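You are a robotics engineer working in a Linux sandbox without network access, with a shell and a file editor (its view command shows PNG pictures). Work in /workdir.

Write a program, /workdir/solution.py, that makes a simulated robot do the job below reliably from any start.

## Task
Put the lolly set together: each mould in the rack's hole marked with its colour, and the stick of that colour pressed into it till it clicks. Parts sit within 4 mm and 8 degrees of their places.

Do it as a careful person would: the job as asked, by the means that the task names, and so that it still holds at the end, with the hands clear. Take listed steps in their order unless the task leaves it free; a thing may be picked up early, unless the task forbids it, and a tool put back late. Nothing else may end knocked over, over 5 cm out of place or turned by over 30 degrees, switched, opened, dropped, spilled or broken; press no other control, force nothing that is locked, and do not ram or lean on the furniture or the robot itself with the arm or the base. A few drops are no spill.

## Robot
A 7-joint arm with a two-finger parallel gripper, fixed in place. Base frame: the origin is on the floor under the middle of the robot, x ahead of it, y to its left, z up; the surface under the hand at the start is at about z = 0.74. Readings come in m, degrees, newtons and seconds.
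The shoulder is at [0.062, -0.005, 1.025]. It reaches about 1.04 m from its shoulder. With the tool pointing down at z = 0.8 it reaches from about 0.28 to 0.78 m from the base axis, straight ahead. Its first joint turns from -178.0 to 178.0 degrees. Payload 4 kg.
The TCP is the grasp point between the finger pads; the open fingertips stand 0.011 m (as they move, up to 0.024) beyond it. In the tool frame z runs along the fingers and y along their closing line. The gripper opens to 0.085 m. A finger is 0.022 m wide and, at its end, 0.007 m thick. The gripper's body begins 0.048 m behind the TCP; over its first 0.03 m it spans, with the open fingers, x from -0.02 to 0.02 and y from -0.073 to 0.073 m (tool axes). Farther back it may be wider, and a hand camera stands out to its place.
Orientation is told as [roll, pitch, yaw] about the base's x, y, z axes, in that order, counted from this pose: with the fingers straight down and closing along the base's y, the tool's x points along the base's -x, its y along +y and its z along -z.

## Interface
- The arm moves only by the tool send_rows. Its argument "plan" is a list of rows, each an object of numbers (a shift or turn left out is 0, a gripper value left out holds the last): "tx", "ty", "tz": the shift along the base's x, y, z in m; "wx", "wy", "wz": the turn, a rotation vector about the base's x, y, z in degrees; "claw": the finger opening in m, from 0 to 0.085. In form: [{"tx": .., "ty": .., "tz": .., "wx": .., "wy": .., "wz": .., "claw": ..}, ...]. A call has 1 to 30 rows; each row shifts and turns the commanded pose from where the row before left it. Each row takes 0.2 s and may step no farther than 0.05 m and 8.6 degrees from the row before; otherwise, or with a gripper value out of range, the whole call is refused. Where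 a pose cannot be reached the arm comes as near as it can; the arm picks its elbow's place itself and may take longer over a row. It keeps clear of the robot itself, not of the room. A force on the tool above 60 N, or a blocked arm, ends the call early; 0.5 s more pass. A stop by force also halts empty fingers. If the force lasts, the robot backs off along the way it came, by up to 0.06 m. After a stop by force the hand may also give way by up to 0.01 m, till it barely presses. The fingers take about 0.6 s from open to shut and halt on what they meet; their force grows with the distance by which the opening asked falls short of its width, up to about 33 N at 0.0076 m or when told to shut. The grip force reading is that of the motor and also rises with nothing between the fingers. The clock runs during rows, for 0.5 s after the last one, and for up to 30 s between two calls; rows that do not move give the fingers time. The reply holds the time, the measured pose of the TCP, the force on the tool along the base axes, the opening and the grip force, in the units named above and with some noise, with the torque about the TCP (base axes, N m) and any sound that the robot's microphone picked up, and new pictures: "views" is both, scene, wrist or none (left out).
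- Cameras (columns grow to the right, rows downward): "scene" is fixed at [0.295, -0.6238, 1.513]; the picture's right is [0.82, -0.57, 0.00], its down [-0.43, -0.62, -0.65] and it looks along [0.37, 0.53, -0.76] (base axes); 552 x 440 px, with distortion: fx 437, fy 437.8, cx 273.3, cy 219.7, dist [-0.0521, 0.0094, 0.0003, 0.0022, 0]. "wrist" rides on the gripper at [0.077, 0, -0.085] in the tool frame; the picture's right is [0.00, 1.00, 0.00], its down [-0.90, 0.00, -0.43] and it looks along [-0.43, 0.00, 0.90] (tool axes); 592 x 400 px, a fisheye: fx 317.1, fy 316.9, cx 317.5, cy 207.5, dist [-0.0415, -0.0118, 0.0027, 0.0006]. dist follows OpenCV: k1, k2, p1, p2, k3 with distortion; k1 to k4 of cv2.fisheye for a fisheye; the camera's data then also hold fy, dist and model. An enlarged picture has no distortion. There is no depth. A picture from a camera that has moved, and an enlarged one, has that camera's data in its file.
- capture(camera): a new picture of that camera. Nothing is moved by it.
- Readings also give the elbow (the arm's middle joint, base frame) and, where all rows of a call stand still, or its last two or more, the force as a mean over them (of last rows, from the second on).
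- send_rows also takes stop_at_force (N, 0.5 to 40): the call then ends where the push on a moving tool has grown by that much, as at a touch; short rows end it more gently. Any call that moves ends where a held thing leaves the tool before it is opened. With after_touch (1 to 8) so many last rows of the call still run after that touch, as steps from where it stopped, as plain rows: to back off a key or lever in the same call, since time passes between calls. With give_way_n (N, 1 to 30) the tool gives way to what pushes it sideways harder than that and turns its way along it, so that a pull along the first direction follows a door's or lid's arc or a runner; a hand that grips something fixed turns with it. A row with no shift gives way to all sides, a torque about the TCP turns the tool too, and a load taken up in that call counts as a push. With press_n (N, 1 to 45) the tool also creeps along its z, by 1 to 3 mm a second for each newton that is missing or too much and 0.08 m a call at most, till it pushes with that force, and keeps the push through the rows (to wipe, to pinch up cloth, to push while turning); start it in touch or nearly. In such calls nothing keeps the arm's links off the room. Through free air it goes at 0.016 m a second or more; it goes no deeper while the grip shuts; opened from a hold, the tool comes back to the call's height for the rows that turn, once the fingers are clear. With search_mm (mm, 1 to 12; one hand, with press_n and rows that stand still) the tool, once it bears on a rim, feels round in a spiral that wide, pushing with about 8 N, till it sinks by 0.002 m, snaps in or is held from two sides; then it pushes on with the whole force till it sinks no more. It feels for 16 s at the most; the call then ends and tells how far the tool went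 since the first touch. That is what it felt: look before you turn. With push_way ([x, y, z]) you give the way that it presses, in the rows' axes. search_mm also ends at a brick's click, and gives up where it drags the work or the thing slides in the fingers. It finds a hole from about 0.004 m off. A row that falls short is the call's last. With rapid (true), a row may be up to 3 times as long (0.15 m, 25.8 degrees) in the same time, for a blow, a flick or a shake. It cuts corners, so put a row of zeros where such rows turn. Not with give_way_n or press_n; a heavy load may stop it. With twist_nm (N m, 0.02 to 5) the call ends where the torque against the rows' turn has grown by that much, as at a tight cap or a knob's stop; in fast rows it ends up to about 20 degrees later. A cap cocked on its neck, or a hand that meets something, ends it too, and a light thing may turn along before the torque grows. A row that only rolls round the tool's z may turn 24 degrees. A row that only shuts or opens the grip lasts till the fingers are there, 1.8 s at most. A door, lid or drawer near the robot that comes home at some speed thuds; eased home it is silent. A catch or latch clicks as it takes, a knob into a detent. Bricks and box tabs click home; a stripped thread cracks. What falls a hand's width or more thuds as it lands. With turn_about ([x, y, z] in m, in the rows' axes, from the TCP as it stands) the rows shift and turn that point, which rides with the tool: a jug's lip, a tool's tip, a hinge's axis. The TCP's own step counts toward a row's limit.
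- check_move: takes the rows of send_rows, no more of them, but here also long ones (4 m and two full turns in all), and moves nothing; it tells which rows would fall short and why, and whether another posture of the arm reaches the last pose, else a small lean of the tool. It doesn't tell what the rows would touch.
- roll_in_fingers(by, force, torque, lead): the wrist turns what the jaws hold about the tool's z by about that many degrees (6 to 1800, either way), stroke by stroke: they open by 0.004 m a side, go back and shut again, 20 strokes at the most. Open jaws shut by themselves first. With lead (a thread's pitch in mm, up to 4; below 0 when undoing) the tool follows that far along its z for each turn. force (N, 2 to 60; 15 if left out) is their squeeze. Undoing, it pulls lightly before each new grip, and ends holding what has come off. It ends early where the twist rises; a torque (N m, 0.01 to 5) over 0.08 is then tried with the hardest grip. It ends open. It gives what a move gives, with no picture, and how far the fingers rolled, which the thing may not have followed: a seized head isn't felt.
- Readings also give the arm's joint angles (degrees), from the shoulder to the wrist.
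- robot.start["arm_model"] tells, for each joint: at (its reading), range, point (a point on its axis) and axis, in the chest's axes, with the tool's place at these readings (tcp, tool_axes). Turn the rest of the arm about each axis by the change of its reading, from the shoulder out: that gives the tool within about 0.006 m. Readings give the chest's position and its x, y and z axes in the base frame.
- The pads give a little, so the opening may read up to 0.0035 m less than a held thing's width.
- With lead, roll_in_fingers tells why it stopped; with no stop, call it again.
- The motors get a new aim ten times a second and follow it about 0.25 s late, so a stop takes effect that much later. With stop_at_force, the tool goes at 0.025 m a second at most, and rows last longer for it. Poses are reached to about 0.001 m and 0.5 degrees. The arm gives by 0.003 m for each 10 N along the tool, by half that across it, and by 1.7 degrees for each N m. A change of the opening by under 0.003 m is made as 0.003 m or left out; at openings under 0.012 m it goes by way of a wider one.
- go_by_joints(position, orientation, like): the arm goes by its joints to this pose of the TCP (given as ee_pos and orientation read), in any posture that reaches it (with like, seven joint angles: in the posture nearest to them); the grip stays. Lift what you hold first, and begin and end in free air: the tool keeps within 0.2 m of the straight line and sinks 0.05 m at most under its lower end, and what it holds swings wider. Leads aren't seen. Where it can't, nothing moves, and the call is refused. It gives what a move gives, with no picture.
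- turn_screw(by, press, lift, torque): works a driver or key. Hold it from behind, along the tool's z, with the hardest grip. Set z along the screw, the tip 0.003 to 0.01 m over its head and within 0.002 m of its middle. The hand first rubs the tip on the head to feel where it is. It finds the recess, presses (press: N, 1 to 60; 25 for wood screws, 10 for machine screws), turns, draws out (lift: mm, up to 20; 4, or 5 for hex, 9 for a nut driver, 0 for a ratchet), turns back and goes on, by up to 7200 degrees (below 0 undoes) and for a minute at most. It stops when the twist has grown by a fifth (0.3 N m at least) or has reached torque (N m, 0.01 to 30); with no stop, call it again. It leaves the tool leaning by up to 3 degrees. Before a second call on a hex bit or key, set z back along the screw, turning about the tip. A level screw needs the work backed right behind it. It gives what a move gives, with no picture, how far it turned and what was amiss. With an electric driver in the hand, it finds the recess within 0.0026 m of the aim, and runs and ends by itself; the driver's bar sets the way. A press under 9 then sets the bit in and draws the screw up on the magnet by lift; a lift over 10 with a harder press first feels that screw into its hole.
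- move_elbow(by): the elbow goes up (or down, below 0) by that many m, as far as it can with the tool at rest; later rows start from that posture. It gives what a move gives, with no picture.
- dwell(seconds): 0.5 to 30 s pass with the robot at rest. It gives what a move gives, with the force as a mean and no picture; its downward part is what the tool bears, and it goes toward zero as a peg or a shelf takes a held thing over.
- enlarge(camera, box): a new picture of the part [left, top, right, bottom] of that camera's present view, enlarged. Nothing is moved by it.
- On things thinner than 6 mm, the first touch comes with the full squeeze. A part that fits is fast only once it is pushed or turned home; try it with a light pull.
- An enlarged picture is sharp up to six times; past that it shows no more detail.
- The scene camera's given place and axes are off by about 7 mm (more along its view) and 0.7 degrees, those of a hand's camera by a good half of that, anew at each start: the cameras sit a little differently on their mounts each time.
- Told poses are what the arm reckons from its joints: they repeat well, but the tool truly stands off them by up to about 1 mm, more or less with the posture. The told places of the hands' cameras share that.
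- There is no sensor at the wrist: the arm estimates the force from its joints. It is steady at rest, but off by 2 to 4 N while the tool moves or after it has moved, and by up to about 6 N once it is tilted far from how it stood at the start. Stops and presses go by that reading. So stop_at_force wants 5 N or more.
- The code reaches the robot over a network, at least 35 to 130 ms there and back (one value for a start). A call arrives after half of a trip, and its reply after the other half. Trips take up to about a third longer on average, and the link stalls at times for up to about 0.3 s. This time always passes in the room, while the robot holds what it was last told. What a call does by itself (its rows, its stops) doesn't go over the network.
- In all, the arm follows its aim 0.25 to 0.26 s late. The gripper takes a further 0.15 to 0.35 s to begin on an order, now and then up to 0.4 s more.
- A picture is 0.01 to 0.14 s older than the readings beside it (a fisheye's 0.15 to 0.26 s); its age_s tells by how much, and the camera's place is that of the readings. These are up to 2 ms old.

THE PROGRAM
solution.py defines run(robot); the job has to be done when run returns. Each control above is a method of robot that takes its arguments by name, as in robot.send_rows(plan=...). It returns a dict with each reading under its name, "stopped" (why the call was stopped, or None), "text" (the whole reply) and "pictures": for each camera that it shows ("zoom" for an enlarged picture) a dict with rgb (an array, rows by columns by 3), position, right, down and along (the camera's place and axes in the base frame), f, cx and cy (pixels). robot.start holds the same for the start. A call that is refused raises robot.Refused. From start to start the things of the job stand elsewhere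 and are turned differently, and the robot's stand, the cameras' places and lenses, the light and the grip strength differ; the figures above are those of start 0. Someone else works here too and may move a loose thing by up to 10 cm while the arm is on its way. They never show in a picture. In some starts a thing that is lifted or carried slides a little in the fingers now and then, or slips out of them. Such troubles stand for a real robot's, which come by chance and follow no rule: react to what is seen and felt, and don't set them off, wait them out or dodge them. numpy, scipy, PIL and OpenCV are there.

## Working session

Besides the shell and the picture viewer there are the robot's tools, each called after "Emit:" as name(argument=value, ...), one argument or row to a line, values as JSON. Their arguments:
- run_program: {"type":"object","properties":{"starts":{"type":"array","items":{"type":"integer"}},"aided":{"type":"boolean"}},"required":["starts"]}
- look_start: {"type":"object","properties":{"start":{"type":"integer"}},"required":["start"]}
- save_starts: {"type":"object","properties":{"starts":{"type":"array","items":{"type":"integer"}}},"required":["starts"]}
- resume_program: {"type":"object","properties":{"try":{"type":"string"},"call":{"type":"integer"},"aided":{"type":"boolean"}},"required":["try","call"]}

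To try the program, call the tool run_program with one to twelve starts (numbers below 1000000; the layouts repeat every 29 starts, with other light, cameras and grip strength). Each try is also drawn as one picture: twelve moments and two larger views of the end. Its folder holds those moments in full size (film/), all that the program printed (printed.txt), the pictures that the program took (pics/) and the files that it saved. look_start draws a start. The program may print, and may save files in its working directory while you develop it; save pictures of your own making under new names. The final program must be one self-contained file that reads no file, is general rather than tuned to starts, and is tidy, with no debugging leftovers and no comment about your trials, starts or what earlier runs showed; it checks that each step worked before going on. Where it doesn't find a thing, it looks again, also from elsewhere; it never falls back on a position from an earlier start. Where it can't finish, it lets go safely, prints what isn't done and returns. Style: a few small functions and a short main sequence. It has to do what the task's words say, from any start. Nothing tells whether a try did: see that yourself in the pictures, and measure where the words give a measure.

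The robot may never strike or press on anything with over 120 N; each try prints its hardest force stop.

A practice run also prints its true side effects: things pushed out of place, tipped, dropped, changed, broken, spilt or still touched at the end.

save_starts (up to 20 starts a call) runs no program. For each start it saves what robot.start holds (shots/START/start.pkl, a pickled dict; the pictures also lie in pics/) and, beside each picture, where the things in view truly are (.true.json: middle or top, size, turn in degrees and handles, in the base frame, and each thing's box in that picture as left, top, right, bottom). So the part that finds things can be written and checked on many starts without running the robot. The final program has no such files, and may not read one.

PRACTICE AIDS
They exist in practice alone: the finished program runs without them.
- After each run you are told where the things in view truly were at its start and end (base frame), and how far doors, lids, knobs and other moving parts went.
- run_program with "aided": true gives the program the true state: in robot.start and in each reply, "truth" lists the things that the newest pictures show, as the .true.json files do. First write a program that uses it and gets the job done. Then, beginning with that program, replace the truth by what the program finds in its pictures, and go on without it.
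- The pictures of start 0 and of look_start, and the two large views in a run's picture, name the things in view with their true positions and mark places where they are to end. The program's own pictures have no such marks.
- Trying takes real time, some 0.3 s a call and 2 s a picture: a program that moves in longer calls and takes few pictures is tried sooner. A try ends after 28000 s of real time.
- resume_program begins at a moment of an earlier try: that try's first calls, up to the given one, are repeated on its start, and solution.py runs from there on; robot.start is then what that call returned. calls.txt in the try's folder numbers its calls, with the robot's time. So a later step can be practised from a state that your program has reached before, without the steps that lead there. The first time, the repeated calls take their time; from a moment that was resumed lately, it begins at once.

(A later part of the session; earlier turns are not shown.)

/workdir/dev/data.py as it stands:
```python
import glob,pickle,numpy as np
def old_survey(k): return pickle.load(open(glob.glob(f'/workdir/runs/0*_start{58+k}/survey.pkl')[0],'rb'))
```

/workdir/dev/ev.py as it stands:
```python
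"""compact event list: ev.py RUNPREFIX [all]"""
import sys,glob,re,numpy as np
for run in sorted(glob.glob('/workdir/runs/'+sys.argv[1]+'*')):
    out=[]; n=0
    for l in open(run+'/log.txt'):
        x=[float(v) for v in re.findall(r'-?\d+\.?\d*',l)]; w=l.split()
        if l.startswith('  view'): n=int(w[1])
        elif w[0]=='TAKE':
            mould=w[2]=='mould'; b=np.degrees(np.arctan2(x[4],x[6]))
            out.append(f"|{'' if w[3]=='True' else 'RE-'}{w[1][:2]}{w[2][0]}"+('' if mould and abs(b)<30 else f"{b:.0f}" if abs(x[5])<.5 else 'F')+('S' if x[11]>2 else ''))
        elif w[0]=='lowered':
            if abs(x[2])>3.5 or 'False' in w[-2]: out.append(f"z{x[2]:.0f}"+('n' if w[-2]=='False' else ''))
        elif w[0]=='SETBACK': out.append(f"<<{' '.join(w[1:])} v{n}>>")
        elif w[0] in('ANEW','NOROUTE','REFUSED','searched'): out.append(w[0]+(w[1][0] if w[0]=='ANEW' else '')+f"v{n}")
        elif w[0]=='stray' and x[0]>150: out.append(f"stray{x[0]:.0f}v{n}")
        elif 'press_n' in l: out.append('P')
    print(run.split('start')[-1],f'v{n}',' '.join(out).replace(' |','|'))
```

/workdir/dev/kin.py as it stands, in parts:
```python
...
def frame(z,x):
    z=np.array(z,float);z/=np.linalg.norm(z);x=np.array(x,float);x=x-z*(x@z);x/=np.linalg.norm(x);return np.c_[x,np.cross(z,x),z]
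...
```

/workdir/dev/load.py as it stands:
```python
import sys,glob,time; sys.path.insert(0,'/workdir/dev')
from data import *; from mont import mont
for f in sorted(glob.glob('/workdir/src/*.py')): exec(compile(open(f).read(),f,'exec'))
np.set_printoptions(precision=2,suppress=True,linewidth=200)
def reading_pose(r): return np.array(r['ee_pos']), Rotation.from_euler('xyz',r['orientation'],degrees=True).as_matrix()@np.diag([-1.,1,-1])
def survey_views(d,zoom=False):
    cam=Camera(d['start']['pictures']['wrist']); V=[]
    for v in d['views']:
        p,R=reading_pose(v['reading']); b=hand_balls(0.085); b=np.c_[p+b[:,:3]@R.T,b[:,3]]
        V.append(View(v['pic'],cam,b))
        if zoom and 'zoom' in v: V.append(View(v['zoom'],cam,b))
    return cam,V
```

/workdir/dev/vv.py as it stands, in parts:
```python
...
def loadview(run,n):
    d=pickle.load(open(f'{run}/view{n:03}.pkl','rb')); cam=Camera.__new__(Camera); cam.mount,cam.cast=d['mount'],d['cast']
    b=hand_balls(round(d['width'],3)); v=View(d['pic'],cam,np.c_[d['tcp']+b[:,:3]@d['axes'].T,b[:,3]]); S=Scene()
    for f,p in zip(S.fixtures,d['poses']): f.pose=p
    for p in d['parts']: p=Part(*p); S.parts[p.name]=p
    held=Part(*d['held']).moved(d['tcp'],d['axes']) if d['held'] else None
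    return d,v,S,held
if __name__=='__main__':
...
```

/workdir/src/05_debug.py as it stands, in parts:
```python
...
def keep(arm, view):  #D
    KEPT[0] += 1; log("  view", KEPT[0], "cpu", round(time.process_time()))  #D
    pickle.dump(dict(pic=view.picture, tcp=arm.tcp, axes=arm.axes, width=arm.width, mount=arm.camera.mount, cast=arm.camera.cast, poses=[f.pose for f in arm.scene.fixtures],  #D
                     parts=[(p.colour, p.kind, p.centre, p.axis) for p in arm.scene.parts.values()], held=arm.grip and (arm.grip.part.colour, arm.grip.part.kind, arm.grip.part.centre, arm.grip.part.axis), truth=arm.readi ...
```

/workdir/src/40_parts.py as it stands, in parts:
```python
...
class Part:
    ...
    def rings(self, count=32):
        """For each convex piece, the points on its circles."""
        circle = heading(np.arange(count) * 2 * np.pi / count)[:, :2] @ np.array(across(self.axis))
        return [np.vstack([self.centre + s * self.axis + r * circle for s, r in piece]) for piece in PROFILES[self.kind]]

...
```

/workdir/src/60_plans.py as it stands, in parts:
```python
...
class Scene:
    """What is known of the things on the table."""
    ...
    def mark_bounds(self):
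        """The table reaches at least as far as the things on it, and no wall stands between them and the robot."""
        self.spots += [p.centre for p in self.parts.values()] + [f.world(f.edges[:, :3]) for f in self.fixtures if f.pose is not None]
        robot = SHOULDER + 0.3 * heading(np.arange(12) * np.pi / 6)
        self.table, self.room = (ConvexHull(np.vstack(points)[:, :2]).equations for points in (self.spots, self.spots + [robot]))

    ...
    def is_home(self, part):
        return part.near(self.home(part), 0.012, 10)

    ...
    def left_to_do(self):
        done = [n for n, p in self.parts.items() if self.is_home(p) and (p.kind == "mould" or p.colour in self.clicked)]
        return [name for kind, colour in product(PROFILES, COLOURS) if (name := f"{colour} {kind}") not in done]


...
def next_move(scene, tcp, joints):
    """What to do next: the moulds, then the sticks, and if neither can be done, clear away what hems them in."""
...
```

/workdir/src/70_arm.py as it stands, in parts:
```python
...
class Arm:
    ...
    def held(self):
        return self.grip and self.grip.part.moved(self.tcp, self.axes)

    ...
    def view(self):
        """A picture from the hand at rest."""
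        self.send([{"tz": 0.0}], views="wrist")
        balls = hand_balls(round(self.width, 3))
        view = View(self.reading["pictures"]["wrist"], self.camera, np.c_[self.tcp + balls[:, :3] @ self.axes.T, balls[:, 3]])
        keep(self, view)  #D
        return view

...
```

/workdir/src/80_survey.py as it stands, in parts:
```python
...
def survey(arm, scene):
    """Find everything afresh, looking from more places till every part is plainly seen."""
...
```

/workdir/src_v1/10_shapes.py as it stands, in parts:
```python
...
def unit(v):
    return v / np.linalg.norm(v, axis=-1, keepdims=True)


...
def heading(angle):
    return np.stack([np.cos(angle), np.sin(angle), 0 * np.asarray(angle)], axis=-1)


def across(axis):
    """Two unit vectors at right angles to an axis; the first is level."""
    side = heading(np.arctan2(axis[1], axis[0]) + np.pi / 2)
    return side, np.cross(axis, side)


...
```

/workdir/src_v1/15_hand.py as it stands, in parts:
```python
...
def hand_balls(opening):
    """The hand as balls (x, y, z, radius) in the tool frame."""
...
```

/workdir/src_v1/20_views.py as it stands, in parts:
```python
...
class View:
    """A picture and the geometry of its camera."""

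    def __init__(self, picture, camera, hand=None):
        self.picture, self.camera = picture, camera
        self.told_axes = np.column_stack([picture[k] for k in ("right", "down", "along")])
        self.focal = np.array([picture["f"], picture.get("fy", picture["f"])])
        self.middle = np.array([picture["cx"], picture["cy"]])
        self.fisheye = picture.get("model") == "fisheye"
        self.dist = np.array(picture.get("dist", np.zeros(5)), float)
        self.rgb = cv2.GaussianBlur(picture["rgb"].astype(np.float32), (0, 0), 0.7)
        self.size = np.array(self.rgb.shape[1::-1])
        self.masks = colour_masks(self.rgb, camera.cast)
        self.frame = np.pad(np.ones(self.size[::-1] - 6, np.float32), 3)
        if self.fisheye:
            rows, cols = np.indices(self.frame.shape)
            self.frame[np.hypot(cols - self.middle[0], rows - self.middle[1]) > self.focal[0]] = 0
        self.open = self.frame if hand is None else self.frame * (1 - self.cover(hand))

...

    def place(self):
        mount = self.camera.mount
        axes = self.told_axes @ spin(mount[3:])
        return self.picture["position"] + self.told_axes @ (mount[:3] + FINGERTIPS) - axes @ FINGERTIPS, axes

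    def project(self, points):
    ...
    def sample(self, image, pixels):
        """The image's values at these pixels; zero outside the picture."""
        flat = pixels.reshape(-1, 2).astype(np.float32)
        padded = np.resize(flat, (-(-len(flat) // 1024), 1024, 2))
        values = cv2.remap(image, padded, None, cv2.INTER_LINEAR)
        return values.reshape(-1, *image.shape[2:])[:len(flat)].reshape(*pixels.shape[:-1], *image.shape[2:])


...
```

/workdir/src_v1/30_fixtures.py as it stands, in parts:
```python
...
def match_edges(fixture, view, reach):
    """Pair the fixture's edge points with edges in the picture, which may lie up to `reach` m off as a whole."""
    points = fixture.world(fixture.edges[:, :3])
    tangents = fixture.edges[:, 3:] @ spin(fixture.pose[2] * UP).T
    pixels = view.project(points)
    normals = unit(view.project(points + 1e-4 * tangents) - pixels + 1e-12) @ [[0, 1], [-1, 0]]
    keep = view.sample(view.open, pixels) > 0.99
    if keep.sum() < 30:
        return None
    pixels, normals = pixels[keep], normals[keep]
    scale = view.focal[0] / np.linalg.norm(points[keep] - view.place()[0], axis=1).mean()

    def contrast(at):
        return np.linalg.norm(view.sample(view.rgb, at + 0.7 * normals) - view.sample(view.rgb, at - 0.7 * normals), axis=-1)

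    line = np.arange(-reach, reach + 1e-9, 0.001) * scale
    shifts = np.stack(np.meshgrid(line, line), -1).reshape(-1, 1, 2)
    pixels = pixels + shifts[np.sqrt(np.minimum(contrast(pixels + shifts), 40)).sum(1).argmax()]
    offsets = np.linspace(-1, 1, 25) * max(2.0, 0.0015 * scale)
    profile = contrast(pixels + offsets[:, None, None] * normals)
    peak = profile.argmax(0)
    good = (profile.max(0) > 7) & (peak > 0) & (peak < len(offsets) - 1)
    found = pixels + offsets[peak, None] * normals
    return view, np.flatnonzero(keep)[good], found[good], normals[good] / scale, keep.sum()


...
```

View /workdir/start0/pics/000_scene.png

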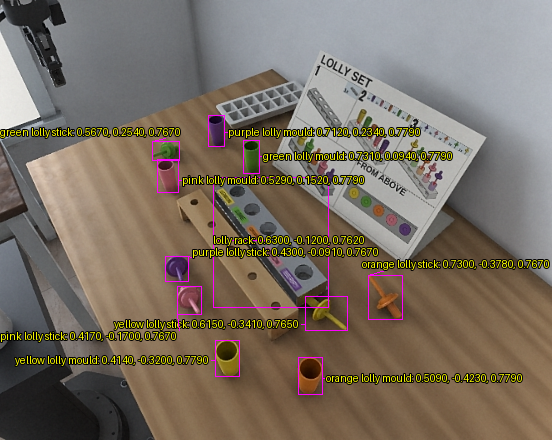

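```bash
cd /workdir && python3 dev/ev.py 016 | cut -c1-700; grep -n "locate\|fixtures\|SETBACK" runs/016_start165/log.txt | head -30; for s in 146 148 153 155 158 166; do echo $s; grep  "locate\|fixtures" runs/016_start$s/log.txt | tail -5; done
```

```text
145 v39 |yem|grm|pim|orm|pum|RE-yes-90|yes-78|RE-grs-115 <<the green stick slipped out of the fingers 357.5 v28>>
146 v57 |orm|pim|yem z-6n|pum|grm|pis-78|ors0|RE-pus115 ANEWTv29|pus-78 z5 P|RE-yes-115 searchedv36|RE-grs-115|grs-70|RE-yes105 searchedv44|yes78
147 v44 |yem|pim|orm|grm|pum|RE-ors-105|ors-70 z4 P|RE-pus-115S|pus-70 z6|RE-yes115 <<the yellow stick slipped out of the fingers 462.9 v33>>
148 v52 |pum|yem|pim|orm|grm|RE-pus105 searchedv25|pus62|RE-ors115|ors-70|RE-pis-115S|pis-70|yes78 z4|RE-grs-105|grs-70 REFUSEDv46 REFUSEDv46 REFUSEDv46 REFUSEDv46 REFUSEDv46 REFUSEDv46 REFUSEDv46 REFUSEDv46 REFUSEDv46
150 v40 |pim|yem|pum|orm36|grm|grs-78|RE-pis130|RE-pis-105 <<the pink stick slipped out of the fingers 352.2 v29>>
151 v61 |orm|grm|pim|yem|pum <<the purple mould slipped out of the fingers 211.8 v20>>|RE-pum90|pum-48|pus-78|grs78 searchedv36|grs-78 P|RE-yesFS searchedv41|yes-55|RE-pis-130 searchedv46|pis-30 searchedv47|pis-70 ANEWTv50 z8 P P ANEWFv51 z17 <<the pink stick has turned in the fingers 704.1 v51>> REFUSEDv58 REFUSEDv58 REFUSEDv58
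153 v63 |pim|orm|yem|grm <<the green mould slipped out of the fingers 186.3 v17>>|pum|grm|pis0|RE-grs130|grs-78 P|RE-yes105|yes70 z6 P|RE-ors130 searchedv46|ors-70|RE-pus-130 searchedv51|pus-70 P REFUSEDv56 REFUSEDv56 REFUSEDv56
155 v62 REFUSEDv3 REFUSEDv3 REFUSEDv3|grm|pim|pum|orm|yem stray309v20 <<something yellow is not where it was 218.9 v20>>|yem|yes78 z11 P|RE-ors105S|ors62|RE-pis130 searchedv40|pis-78|RE-grs-115 searchedv45|grs-70|RE-pus90|pus55 REFUSEDv55 REFUSEDv55 REFUSEDv55
158 v79 |pum|yem-36|grm|pim|orm|RE-yesFS searchedv25|RE-grs130 searchedv30|grs70|RE-pus130|pus78|RE-ors130|RE-pis115|RE-pis130|RE-ors-115 searchedv48|ors-45|RE-yes115|RE-yes130|RE-yes105 searchedv57|yes78 z4|RE-pis-105|pis-70|RE-ors90 z-6 searchedv67|ors55 REFUSEDv72 REFUSEDv72 REFUSEDv72
165 v113 |pum|orm|yem|pim|grm|ors0 z4 P|grs-78 P|pis-78 P|RE-yesFS searchedv31 REFUSEDv31 REFUSEDv31 REFUSEDv31|RE-pus-105|pus78 z5|RE-yes-105 searchedv39|yes-78 <<the rack is not to be seen 654.5 v49>> <<the rack is not to be seen 681.2 v57>> <<the rack is not to be seen 707.6 v65>> <<the rack is not to be seen 734.5 v73>> <<the rack is not to be seen 761.1 v81>> <<the rack is not to be seen 787.7 v89>> <<the rack is not to be seen 814.2 v97>> <<the rack is not to be seen 840.8 v105>> <<the rack is not to be seen 867.6 v113>>
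166 v43 |yem|pim|orm|pum|grm|yes-78|grs-78|pus-78|RE-pisFS searchedv31|pis55|RE-ors-90|ors-70 REFUSEDv40 REFUSEDv40 REFUSEDv40
172 v41 |orm|pim|yem|grm|pum|grs-70|RE-pus-145S|pus70|RE-pis-105 <<the pink stick slipped out of the fingers 400.5 v30>>
22:locate True [ 0.6985 -0.1642  5.13  ] 0.5992691839220463
28:locate True [ 0.9385 -0.1353  4.716 ] 0.6770538243626062
46:locate True [ 0.5345 -0.1326  1.5761] 0.5334462320067739
47:fixtures [0.5967 0.6256 0.5199] [array([ 0.6981, -0.1669,  5.1278]), array([ 0.5345, -0.134 ,  1.5721]), array([ 0.9386, -0.1377,  4.7139])] [ 0.0008  0.0015  0.0026 -0.0017  0.0026 -0.0036]
670:locate False [ 0.6978 -0.1669  5.123 ] 0.2875243664717349
671:locate True [ 0.7263 -0.1842  5.0604] 0.0967741935483871
697:locate False [ 0.6978 -0.1673  5.1212] 0.28405392840539284
698:locate True [ 0.7272 -0.1886  5.0595] 0.10654112983151635
699:SETBACK the rack is not to be seen 654.5
715:locate False [ 0.6978 -0.1671  5.1226] 0.30116959064327486
716:locate True [ 0.7257 -0.1892  5.1043] 0.11752577319587629
742:locate False [ 0.6978 -0.1671  5.122 ] 0.29906542056074764
743:locate True [ 0.7259 -0.1895  5.1034] 0.1271356783919598
744:SETBACK the rack is not to be seen 681.2
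760:locate False [ 0.6978 -0.1669  5.1212] 0.30671859785783834
761:locate True [ 0.7269 -0.1842  5.0538] 0.10505050505050505
787:locate False [ 0.6973 -0.1676  5.1169] 0.2747914735866543
788:locate True [ 0.7282 -0.1887  5.0612] 0.10435212660731949
789:SETBACK the rack is not to be seen 707.6
805:locate False [ 0.6979 -0.1671  5.1234] 0.279296875
806:locate True [ 0.7256 -0.1889  5.1044] 0.11558307533539731
832:locate False [ 0.698  -0.1673  5.1225] 0.2959516053978595
833:locate True [ 0.7264 -0.1899  5.1068] 0.11732401397903146
834:SETBACK the rack is not to be seen 734.5
850:locate False [ 0.6978 -0.1672  5.1214] 0.29600778967867575
851:locate True [ 0.7284 -0.1893  5.0586] 0.10243407707910751
877:locate False [ 0.6977 -0.1673  5.12  ] 0.2892179546506247
878:locate True [ 0.7281 -0.1887  5.0683] 0.09960552268244575
879:SETBACK the rack is not to be seen 761.1
895:locate False [ 0.6977 -0.167   5.1239] 0.30214424951267055
146
locate False [0.6338 0.1486 4.756 ] 0.37142857142857144
locate True [0.6513 0.1603 4.7717] 0.1580952380952381
locate False [0.6341 0.1485 4.7561] 0.33461210571184996
locate False [0.5344 0.0984 1.5609] 0.7884117951370926
fixtures [0.3504 0.7927 0.5303] [array([0.6339, 0.1486, 4.7568]), array([0.5344, 0.0984, 1.561 ]), array([0.8953, 0.2115, 4.615 ])] [ 0.0007 -0.0004 -0.0075  0.0007  0.0069  0.0016]
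148
locate False [ 0.6358 -0.1278  4.6963] 0.30428571428571427
locate True [ 0.6361 -0.1277  4.6978] 0.31857142857142856
locate False [ 0.6358 -0.1278  4.6961] 0.3258642765685019
locate False [ 0.5342 -0.1353  1.5707] 0.7306149732620321
fixtures [0.313  0.7293 0.5191] [array([ 0.6356, -0.1278,  4.6973]), array([ 0.5342, -0.1353,  1.5708]), array([ 0.8909, -0.245 ,  4.7407])] [ 0.0022 -0.0011 -0.0019  0.0072  0.0059 -0.0075]
153
locate False [0.7196 0.0644 1.6584] 0.3485714285714286
locate True [0.7241 0.0689 1.7068] 0.13238095238095238
locate False [0.7197 0.0642 1.658 ] 0.3483527131782946
locate False [0.5847 0.0794 1.5645] 0.6742424242424242
fixtures [0.3525 0.6878 0.4186] [array([0.7199, 0.0643, 1.6584]), array([0.5847, 0.0795, 1.5646]), array([0.9129, 0.1419, 4.6754])] [ 0.002   0.0008  0.0028 -0.0029  0.0062  0.007 ]
155
locate False [0.6273 0.0282 1.5847] 0.32571428571428573
locate True [0.6096 0.0561 1.6002] 0.12476190476190477
locate False [0.6274 0.0281 1.5852] 0.3278236914600551
locate False [0.5041 0.0457 1.7455] 0.8075407990996061
fixtures [0.3383 0.8036 0.6186] [array([0.6275, 0.028 , 1.5846]), array([0.5041, 0.0457, 1.7456]), array([ 0.9301, -0.017 ,  4.6885])] [ 0.0016 -0.0048 -0.0068  0.0056  0.0052  0.0014]
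158
locate False [0.5495 0.4291 5.5404] 0.35714285714285715
locate True [0.587  0.4384 5.5415] 0.12512030798845045
locate False [0.5498 0.4293 5.5405] 0.3515625
locate False [0.4724 0.3531 2.356 ] 0.7130757014293276
fixtures [0.3604 0.7178 0.5921] [array([0.5498, 0.4292, 5.5409]), array([0.4724, 0.3531, 2.356 ]), array([0.7822, 0.6015, 5.4976])] [ 0.0002  0.0037  0.0097 -0.0021 -0.0036  0.0047]
166
locate True [ 0.5176 -0.1535  1.6114] 0.8411284335560505
fixtures [0.7336 0.8657 0.6179] [array([ 0.6401, -0.0884,  4.679 ]), array([ 0.5175, -0.154 ,  1.61  ]), array([ 0.9069, -0.0697,  4.5788])] [ 0.0015  0.0001  0.0068 -0.0016 -0.0029 -0.0022]
locate False [ 0.6397 -0.0881  4.6783] 0.4042857142857143
locate False [ 0.5174 -0.1538  1.6097] 0.8647540983606558
fixtures [0.3782 0.8626 0.7059] [array([ 0.6399, -0.0884,  4.6784]), array([ 0.5174, -0.1538,  1.6098]), array([ 0.9068, -0.0677,  4.5799])] [ 0.0015  0.0001  0.0068 -0.0016 -0.0029 -0.0022]
```

```bash
cd /workdir && python3 dev/vv.py 016_start165 42 43 44 45 46 47
```

```text
(no output)
```

View /workdir/dev/a.png

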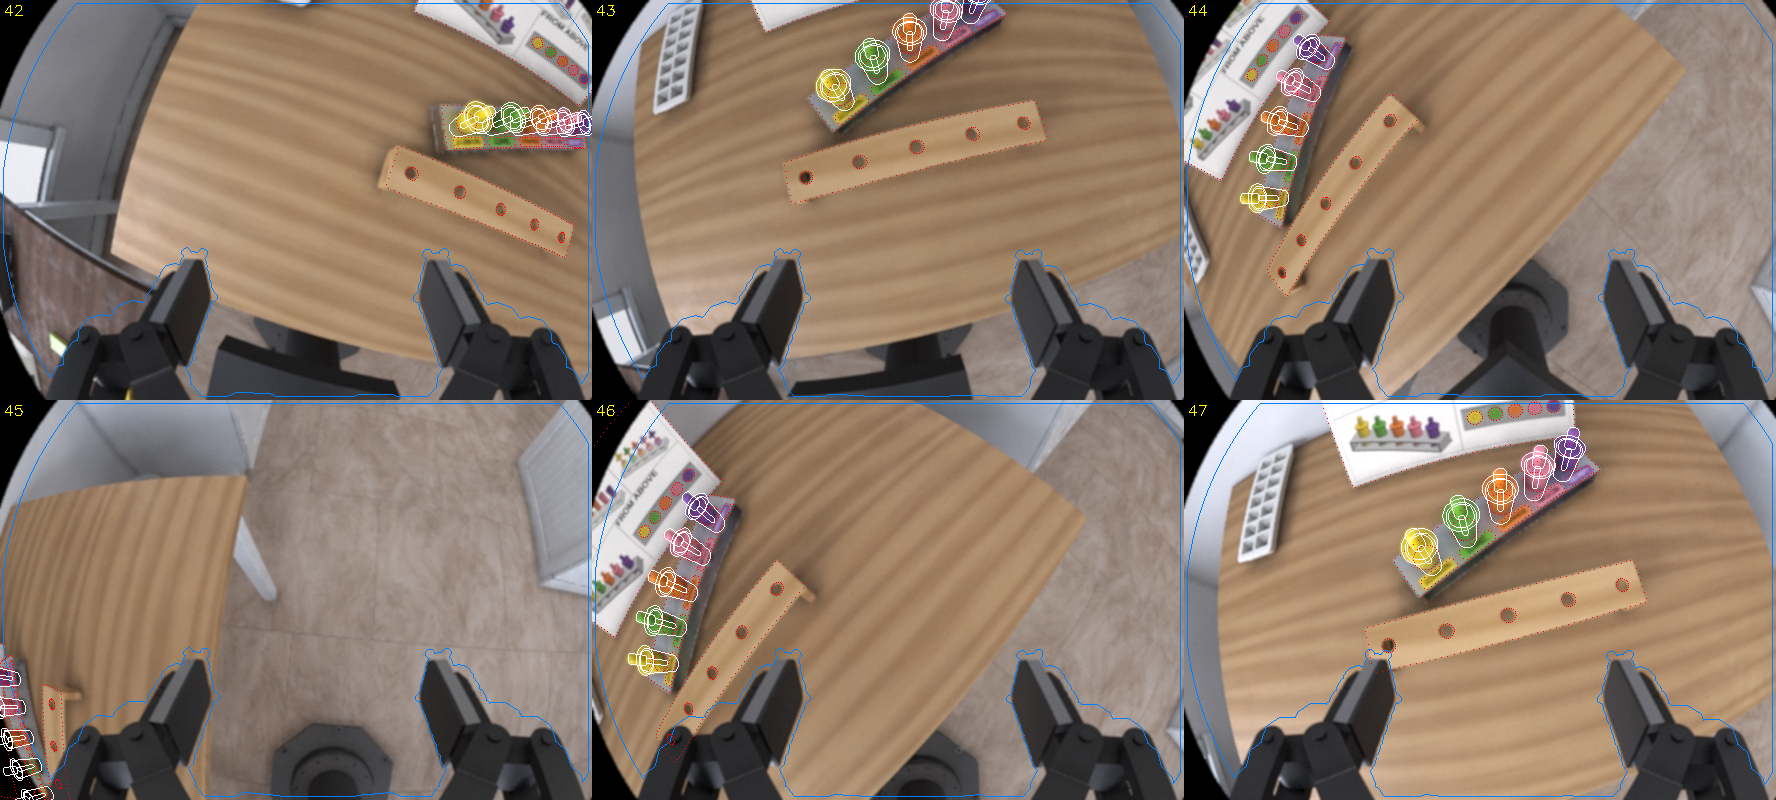

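```bash
cd /workdir && cat dev/moved.py; python3 dev/moved.py 016 2>&1 | cut -c1-250 | head -40; cat dev/load.py; cat dev/cases.py; cat dev/mock.py
```

```text
"""when did things move (not by being held)?"""
from load import *
for run in sorted(glob.glob('runs/'+sys.argv[1]+'*')):
    last={}; prev=None; touched=set()
    for f in sorted(glob.glob(run+'/view*.pkl')):
        d=pickle.load(open(f,'rb'))
        if d['held']: touched.add(f"{d['held'][0]} lolly {d['held'][1]}")
        for t in d['truth'] or []:
            n,c=t['name'],np.array(t['centre'])
            if n in last and np.linalg.norm(c-last[n][0])>.003 and n not in touched: print(run[-3:],n,'views',last[n][1],f[-7:-4],last[n][0]*1e3,(c-last[n][0])*1e3,'tcp',d['tcp'])
            last[n]=c,f[-7:-4]
        if not d['held']: touched-={t['name'] for t in d['truth'] or []}
145 green lolly stick views 028 029 [567. 254. 767.] [-48.  31.   0.] tcp [0.42 0.14 1.11]
147 yellow lolly stick views 033 034 [ 474. -422.  767.] [15. 79. -8.] tcp [ 0.33 -0.28  1.11]
150 pink lolly stick views 029 030 [409. -99. 767.] [268. 105.  -8.] tcp [0.43 0.1  1.11]
151 orange lolly stick views 008 009 [684.  39. 767.] [-14. -15.   0.] tcp [0.55 0.46 0.92]
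151 purple lolly mould views 020 021 [233. 341. 779.] [135.  -3. -21.] tcp [0.15 0.38 1.11]
151 green lolly stick views 034 035 [256. 600. 767.] [  7. -19.   0.] tcp [0.61 0.36 0.92]
153 green lolly mould views 017 018 [425. 268. 779.] [0. 3. 0.] tcp [0.36 0.24 1.11]
155 yellow lolly stick views 010 011 [ 741. -111.  767.] [ 17. -10.   0.] tcp [0.62 0.09 0.92]
172 pink lolly stick views 030 031 [ 472. -244.  767.] [187. -21.  -8.] tcp [ 0.38 -0.22  1.11]
import sys,glob,time; sys.path.insert(0,'/workdir/dev')
from data import *; from mont import mont
for f in sorted(glob.glob('/workdir/src/*.py')): exec(compile(open(f).read(),f,'exec'))
np.set_printoptions(precision=2,suppress=True,linewidth=200)
def reading_pose(r): return np.array(r['ee_pos']), Rotation.from_euler('xyz',r['orientation'],degrees=True).as_matrix()@np.diag([-1.,1,-1])
def survey_views(d,zoom=False):
    cam=Camera(d['start']['pictures']['wrist']); V=[]
    for v in d['views']:
        p,R=reading_pose(v['reading']); b=hand_balls(0.085); b=np.c_[p+b[:,:3]@R.T,b[:,3]]
        V.append(View(v['pic'],cam,b))
        if zoom and 'zoom' in v: V.append(View(v['zoom'],cam,b))
    return cam,V
"""collect (kind of case, run, view, prior part, truth)"""
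from vv import *
import re
def cases(prefix,most=99):
    out=[]
    for run in sorted(glob.glob('runs/'+prefix+'*')):
        n=0; prev=None; best={}
        for l in open(run+'/log.txt'):
            if l.startswith('  view'): n=int(l.split()[1])
            if n>most: break
            x=[float(v) for v in re.findall(r'-?\d+\.?\d*',l)]
            if l.startswith(('sight','inhand')):
                d=pickle.load(open(f'{run}/view{n:03}.pkl','rb')); T={t['name']:t for t in d['truth'] or []}
                name=' '.join(l.split()[1:3]) if l[0]=='s' else ' '.join(d['held'][:2]); t=T.get(name.replace(' ',' lolly '))
                if t: out.append((l[0],run,n,name,t,T))
    return out
def fix(S,T):
    for f,n in ((S.rack,'lolly rack'),(S.drainer,'stick drainer')):
        if n in T:
            t=T[n]; a=np.radians(t['yaw']); a+=np.pi*(np.cos(a-f.pose[2])<0); c=np.array(t['centre'][:2])+(0.003*heading(a+np.pi/2)[:2] if f is S.rack else 0)
            if np.linalg.norm(c-f.pose[:2])>.004: f.pose=np.r_[c,a]
if __name__=='__main__':
    from win import show
    ims=[]
    for arg in sys.argv[1:]:
        r,n,c=arg.split(':'); d,v,S,held=loadview(glob.glob(f'runs/{r}*')[0],int(n)); p=S.parts[c.replace('_',' ')]
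        W=windows_on([v],p.centre,p.colour,S.fixtures,S.twin(p)); q=settle(p,W); ims.append(show(W,[p,q],v))
    mont(ims,len(ims),'dev/a.png')
"""kinematic mock: runs the job logic on true layouts with perception stubbed"""
from load import *
import load as L, os
def scene_of(k,S=None):
    poses,P,T=pickle.load(open(f'/workdir/dev/layouts/{k}.pkl','rb')); S=S or Scene()
    for f,p in zip(S.fixtures,poses): f.pose=p
    for c,kind,ce,ax in P:
        p=Part(c,kind,ce,ax); t=T.get(p.name.replace(' ',' lolly '))
        if t: p.centre=np.array(t['centre'])
        S.parts[p.name]=p
    S.mark_bounds(); return S
class Robot:
    class Refused(Exception): pass
    def __init__(s):
        s.q=np.array([23,15,-18,85,5,80,137.]); _,_,s.p,s.R=forward(s.q); s.w=.085; s.t=0; s.start=s.r(); s.start['pictures']={'wrist':None}; s.want=0
    def r(s,stopped=None,text=''):
        j=postures(s.p[None],s.R)
        if j is not None: s.q=j[0][np.abs(j[0]-s.q).max(1).argmin()] if np.abs(forward(s.q)[2]-s.p).max()>.002 else s.q
        return dict(ee_pos=s.p,orientation=Rotation.from_matrix(s.R@FINGERS_DOWN).as_euler('xyz',degrees=True),gripper_width=s.w,text=text,stopped=stopped,time_s=round(s.t,1),wrist_force=0,gripper_force=0,**{'joint angles':s.q})
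    def send_rows(s,plan,**o):
        assert 1<=len(plan)<=30
        st=None
        if o.get('stop_at_force')==7: plan=plan[:len(plan)//2]; st='force'
        for r in plan:
            d=np.array([r.get(k,0) for k in ('tx','ty','tz')]); w=np.array([r.get(k,0) for k in ('wx','wy','wz')]); assert np.linalg.norm(d)<=.05 and np.linalg.norm(w)<=8.6
            s.p=s.p+d; s.R=spin(np.radians(w))@s.R; s.t+=.2
            if 'claw' in r: s.w=r['claw'] or s.want; s.t+=.6
        s.t+=.6
        return s.r(st,'heard: snap' if 'press_n' in o else '')
    def go_by_joints(s,position,orientation,like):
        q=np.array(like); s.t+=1+np.abs(q-s.q).max()/20; s.q=q; _,_,s.p,s.R=forward(q); return s.r()
def one(k):
    R=Robot(); out=[]; t0=time.time()
    L.Camera=lambda p:None; L.Arm.view=lambda s:None
    L.survey=lambda a,S:S.parts or scene_of(k,S); L.sight=lambda a,S,p:p
    L.sight_in_hand=L.check_stands=L.check_colours=lambda *a:None
    def log(*a):
        if a[0]=='TAKE':
            ax=a[5]; R.want=cur[0].grip.width
            if 'stick' in a[1] or a[3][0]>4 or not a[2]: out.append(f"{'' if a[2] else 'RE-'}{a[1][:2]}{a[1].split()[1][0]} b{np.degrees(np.arctan2(ax[0],ax[2])):.0f}w{R.want*1e3:.0f} {a[3][0]:.1f}")
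        elif a[0] in('NOROUTE','SETBACK','ANEW'): out.append(' '.join(map(str,a[:1+(a[0]=='SETBACK')])))
    L.log=log; cur=[0]; L.print=lambda s:out.append(s)
    def nm(*a): cur[0]=next_move(*a); return cur[0]
    L.next_move=nm; run(R)
    return f'{k} {time.time()-t0:.0f}s sim{R.t:.0f} '+'; '.join(out)
if __name__=='__main__':
    from multiprocessing import Pool
    for l in Pool(2).imap(one,[int(a) for a in sys.argv[1:]] or range(29)): print(l,flush=True)
```

```bash
cd /workdir && python3 dev/moved.py 014 2>&1 | cut -c1-200 | head -12; python3 - <<'E'
import re
p='src/20_views.py'; s=open(p).read()
s=s.replace('''    """A picture and the geometry of its camera."""

    def __init__(self, picture, camera, hand=None):''','''    """A picture and the geometry of its camera. `open` is where the hand is not in the way, `bare` where no known part is either."""

    def __init__(self, picture, camera, hand=np.zeros((0, 4)), parts=()):''')
a=s.index("        self.open = self.frame if hand"); b=s.index("    def place(self)")
s=s[:a]+'''        origin, circle = self.place()[0], heading(np.arange(12) * np.pi / 6)[:, :2]
        self.open = self.frame * (1 - self.cover(b[:3] + (b[3] + 0.0015) * circle @ np.array(across(unit(b[:3] - origin))) for b in hand))
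        self.bare = self.open * (1 - cv2.dilate(self.cover(ring for part in parts for ring in part.rings(12)), np.ones((5, 5))))

    def cover(self, solids):
        """An image that is 1 where these convex solids appear, each given by points on its surface."""
        origin, axes = self.place()
        image = np.zeros(self.frame.shape, np.float32)
        for points in solids:
            if (points.mean(0) - origin) @ axes[:, 2] > 0.03:
                cv2.fillConvexPoly(image, cv2.convexHull(np.round(self.project(points)).astype(np.int32)), 1)
        return image

'''+s[b:]
open(p,'w').write(s)
p='src/30_fixtures.py'; s=open(p).read()
s=s.replace("keep = view.sample(view.open, pixels) > 0.99\n    if keep.sum()","keep = view.sample(view.bare, pixels) > 0.99\n    if keep.sum()")
open(p,'w').write(s)
p='src/70_arm.py'; s=open(p).read()
s=s.replace('''        view = View(self.reading["pictures"]["wrist"], self.camera, np.c_[self.tcp + balls[:, :3] @ self.axes.T, balls[:, 3]])
''','''        hand, parts = np.c_[self.tcp + balls[:, :3] @ self.axes.T, balls[:, 3]], [*self.scene.parts.values(), self.held()]
        view = View(self.reading["pictures"]["wrist"], self.camera, hand, filter(None, parts))
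''')
open(p,'w').write(s)
p='dev/vv.py'; s=open(p).read()
s=s.replace("b=hand_balls(round(d['width'],3)); v=View(d['pic'],cam,np.c_[d['tcp']+b[:,:3]@d['axes'].T,b[:,3]]); S=Scene()","b=hand_balls(round(d['width'],3)); S=Scene()")
s=s.replace("    return d,v,S,held","    v=View(d['pic'],cam,np.c_[d['tcp']+b[:,:3]@d['axes'].T,b[:,3]],filter(None,[*S.parts.values(),held]))\n    return d,v,S,held")
open(p,'w').write(s)
E
cat > dev/t14.py <<'E'
"""replay re-surveys of a run: t14.py RUN:firstview ... ; recorded views are served by nearest target"""
from vv import *
import load as L
def one(arg):
    r,n,m=arg.split(':'); run=glob.glob(f'runs/{r}*')[0]; n=int(n); m=int(m)
    d,v,S,_=loadview(run,n); cam=v.camera; S.mark_bounds(); S.clutter=[]
    S.clicked={p.colour for p in S.parts.values() if p.kind=='stick' and S.is_home(p)}
    V=[]; T={}
    for k in range(n,m+1):
        try: d,v,_,_=loadview(run,k)
        except FileNotFoundError: break
        v.camera=cam; V.append(v); T.update({t['name']:t for t in d['truth'] or []})
    class A: pass
    a=A(); a.camera=cam; a.tcp,a.axes=d['tcp'],d['axes']; used=[]; out=[]
    def look(target,lean,distance,turn=0,floor=0):
        miss=[np.linalg.norm(v.place()[0]+v.place()[1][:,2]*np.linalg.norm(target-v.place()[0])-target)+abs(np.linalg.norm(target-v.place()[0])-distance) for v in V]
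        k=int(np.argmin(miss)); used.append(k+n if miss[k]<.2 else -1); return [V[k]] if miss[k]<.2 else []
    a.look=look; L.log=lambda *x:out.append(f"{x[1]}:{x[3]:.2f}") if x[0]=='locate' else None
    t=time.time()
    try: survey(a,S)
    except Setback as s: out.append(str(s))
    for p in S.parts.values():
        t_=T.get(p.name.replace(' ',' lolly ')); e=np.linalg.norm(p.centre-t_['centre'])*1e3 if t_ else -1
        if e>3 or p.match<.75 or p.shown<.8 or (p.kind=='stick' and -.9<p.axis[2]<.3): out.append(f"[{p.name} e{e:.1f} m{p.match:.2f} s{p.shown:.1f} az{p.axis[2]:.2f} z{p.centre[2]:.4f}]")
    mv=next_move(S,a.tcp,np.array([0,15,0,85,0,80,0.]))
    return f"{arg} {time.time()-t:.0f}s used {used} parts {len(S.parts)} left {S.left_to_do()} "+' '.join(out)+(f" next {mv.goal.name} {S.is_home(mv.goal)} {mv.cost:.1f}" if mv else '')
if __name__=='__main__':
    from multiprocessing import Pool
    for l in Pool(2).imap(one,sys.argv[1:]): print(l,flush=True)
E
for s in 146 148 151 153 155 158 165 166; do echo -n "$s "; awk '/^  view/{n=$2} /^TAKE/{t=n} /^locate/{if(!(t in seen)){seen[t]=1; printf "%s/%s ", t, n}}' runs/016_start$s/log.txt; echo; done
```

```text
116 yellow lolly stick views 026 027 [ 615. -341.  765.] [-8.  1.  0.] tcp [ 0.63 -0.12  0.88]
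116 yellow lolly stick views 034 035 [ 607. -340.  765.] [ 3. -1.  0.] tcp [ 0.52 -0.3   0.91]
122 orange lolly stick views 025 026 [684.  39. 767.] [-14. -15.   0.] tcp [0.56 0.51 0.95]
122 green lolly stick views 029 030 [256. 600. 767.] [  7. -19.   0.] tcp [0.59 0.31 0.96]
146 /3 44/49 
148 /3 42/46 
151 /3 19/23 48/54 
153 /3 16/20 51/56 
155 /3 18/23 50/55 
158 /3 67/72 
165 /3 39/44 
166 /3 36/40 
```

```bash
cd /workdir && export OMP_NUM_THREADS=1 && timeout 570 python3 dev/t14.py 016_start145:29:39 016_start147:34:44 016_start150:30:40 016_start172:31:41 016_start165:42:49 016_start146:47:57 016_start158:70:79 016_start151:52:61 2>&1 | cut -c1-900
```

```text
016_start145:29:39 13s used [33, 34, 35, 39, 38, 37] parts 10 left ['green stick', 'orange stick', 'pink stick', 'purple stick'] False:0.52 False:0.86 [yellow mould e1.2 m0.73 s0.4 az-1.00 z0.7850] [yellow stick e1.3 m0.64 s0.9 az-1.00 z0.8145] next green stick True 4.3
016_start147:34:44 15s used [38, 39, 40, 44, 43, 42] parts 10 left ['yellow stick', 'green stick', 'pink stick'] False:0.45 False:0.82 [yellow stick e1.6 m0.84 s4.1 az-0.36 z0.7582] [orange mould e0.6 m0.79 s0.6 az-1.00 z0.7850] [orange stick e0.8 m0.66 s0.9 az-1.00 z0.8145] [purple mould e1.6 m0.84 s0.7 az-1.00 z0.7850] [purple stick e1.7 m0.70 s0.6 az-1.00 z0.8145] next yellow stick True 2.2
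016_start150:30:40 14s used [34, 35, 36, 33, 34, 35, 36, 37, 40, 39, 38] parts 10 left ['yellow stick', 'orange stick', 'pink stick', 'purple stick'] False:0.36 True:0.15 False:0.36 False:0.72 [green mould e1.5 m0.82 s0.5 az-1.00 z0.7850] [green stick e1.6 m0.71 s0.7 az-1.00 z0.8145] [pink stick e0.8 m0.90 s4.8 az-0.38 z0.7595] next pink stick True 2.0
016_start172:31:41 22s used [35, 36, 37, 41, 40, 39, -1, -1, -1, 40, -1, -1, 32, -1, -1, -1, -1, -1, 34, 38, -1] parts 10 left ['yellow stick', 'orange stick', 'pink stick'] False:0.49 False:0.85 [yellow stick e1.2 m0.80 s0.4 az0.42 z0.7673] [green mould e1.2 m0.81 s0.6 az-1.00 z0.7850] [green stick e1.3 m0.76 s0.8 az-1.00 z0.8145] [pink stick e1.9 m0.90 s4.0 az-0.36 z0.7601] [purple mould e1.6 m0.82 s0.7 az-1.00 z0.7850] [purple stick e1.7 m0.74 s0.7 az-1.00 z0.8145] next pink stick True 1.9
016_start165:42:49 3s used [48, 47, 46, 49, 48, 47, 46, 45, -1, -1, -1] parts 10 left [] False:0.38 True:0.07 False:0.39 False:0.64 [yellow mould e1.5 m0.70 s0.6 az-1.00 z0.7850] [yellow stick e1.6 m0.57 s1.0 az-1.00 z0.8145] [green mould e0.8 m0.82 s0.6 az-1.00 z0.7850] [orange mould e1.5 m0.58 s0.5 az-1.00 z0.7850] [orange stick e1.6 m0.60 s1.2 az-1.00 z0.8145] [pink mould e2.4 m0.79 s0.8 az-1.00 z0.7850] [pink stick e2.4 m0.61 s1.0 az-1.00 z0.8145] [purple mould e1.9 m0.67 s1.0 az-1.00 z0.7850] [purple stick e2.0 m0.53 s1.0 az-1.00 z0.8145]
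016_start146:47:57 4s used [51, 52, 53, 57, 56, 55] parts 10 left [] False:0.43 False:0.82 [yellow mould e1.3 m0.68 s0.4 az-1.00 z0.7850] [yellow stick e1.4 m0.65 s1.0 az-1.00 z0.8145] [green mould e1.4 m0.73 s0.6 az-1.00 z0.7850] [orange mould e2.1 m0.73 s0.4 az-1.00 z0.7850] [orange stick e2.1 m0.61 s0.9 az-1.00 z0.8145] [pink mould e1.4 m0.80 s0.5 az-1.00 z0.7850] [pink stick e1.5 m0.73 s0.8 az-1.00 z0.8145] [purple mould e1.6 m0.82 s0.6 az-1.00 z0.7850] [purple stick e1.7 m0.78 s0.8 az-1.00 z0.8145]
016_start158:70:79 3s used [73, 74, 75, 79, 78, 77] parts 10 left [] False:0.44 False:0.75 [yellow mould e1.3 m0.77 s0.5 az-1.00 z0.7850] [yellow stick e1.4 m0.68 s1.0 az-1.00 z0.8145] [green mould e0.4 m0.79 s0.5 az-1.00 z0.7850] [orange mould e1.0 m0.81 s0.5 az-1.00 z0.7850] [orange stick e1.1 m0.71 s1.0 az-1.00 z0.8145] [pink mould e0.7 m0.82 s0.5 az-1.00 z0.7850] [pink stick e0.9 m0.78 s0.7 az-1.00 z0.8145] [purple mould e1.3 m0.80 s0.6 az-1.00 z0.7850] [purple stick e1.4 m0.68 s0.7 az-1.00 z0.8145]
016_start151:52:61 28s used [56, 57, 58, 61, 60, 59, -1, -1, -1, -1, 60, -1, 53, -1, -1, -1, -1, -1, 55, -1, -1] parts 10 left ['yellow stick', 'orange stick', 'pink stick'] False:0.42 False:0.80 [green mould e1.0 m0.84 s0.7 az-1.00 z0.7850] [orange stick e0.9 m0.73 s5.0 az0.42 z0.7673] [pink stick e1.5 m0.90 s3.3 az-0.35 z0.7592] [purple mould e1.1 m0.82 s0.8 az-1.00 z0.7850] [purple stick e1.2 m0.82 s0.7 az-1.00 z0.8145] next yellow stick True 3.5
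```

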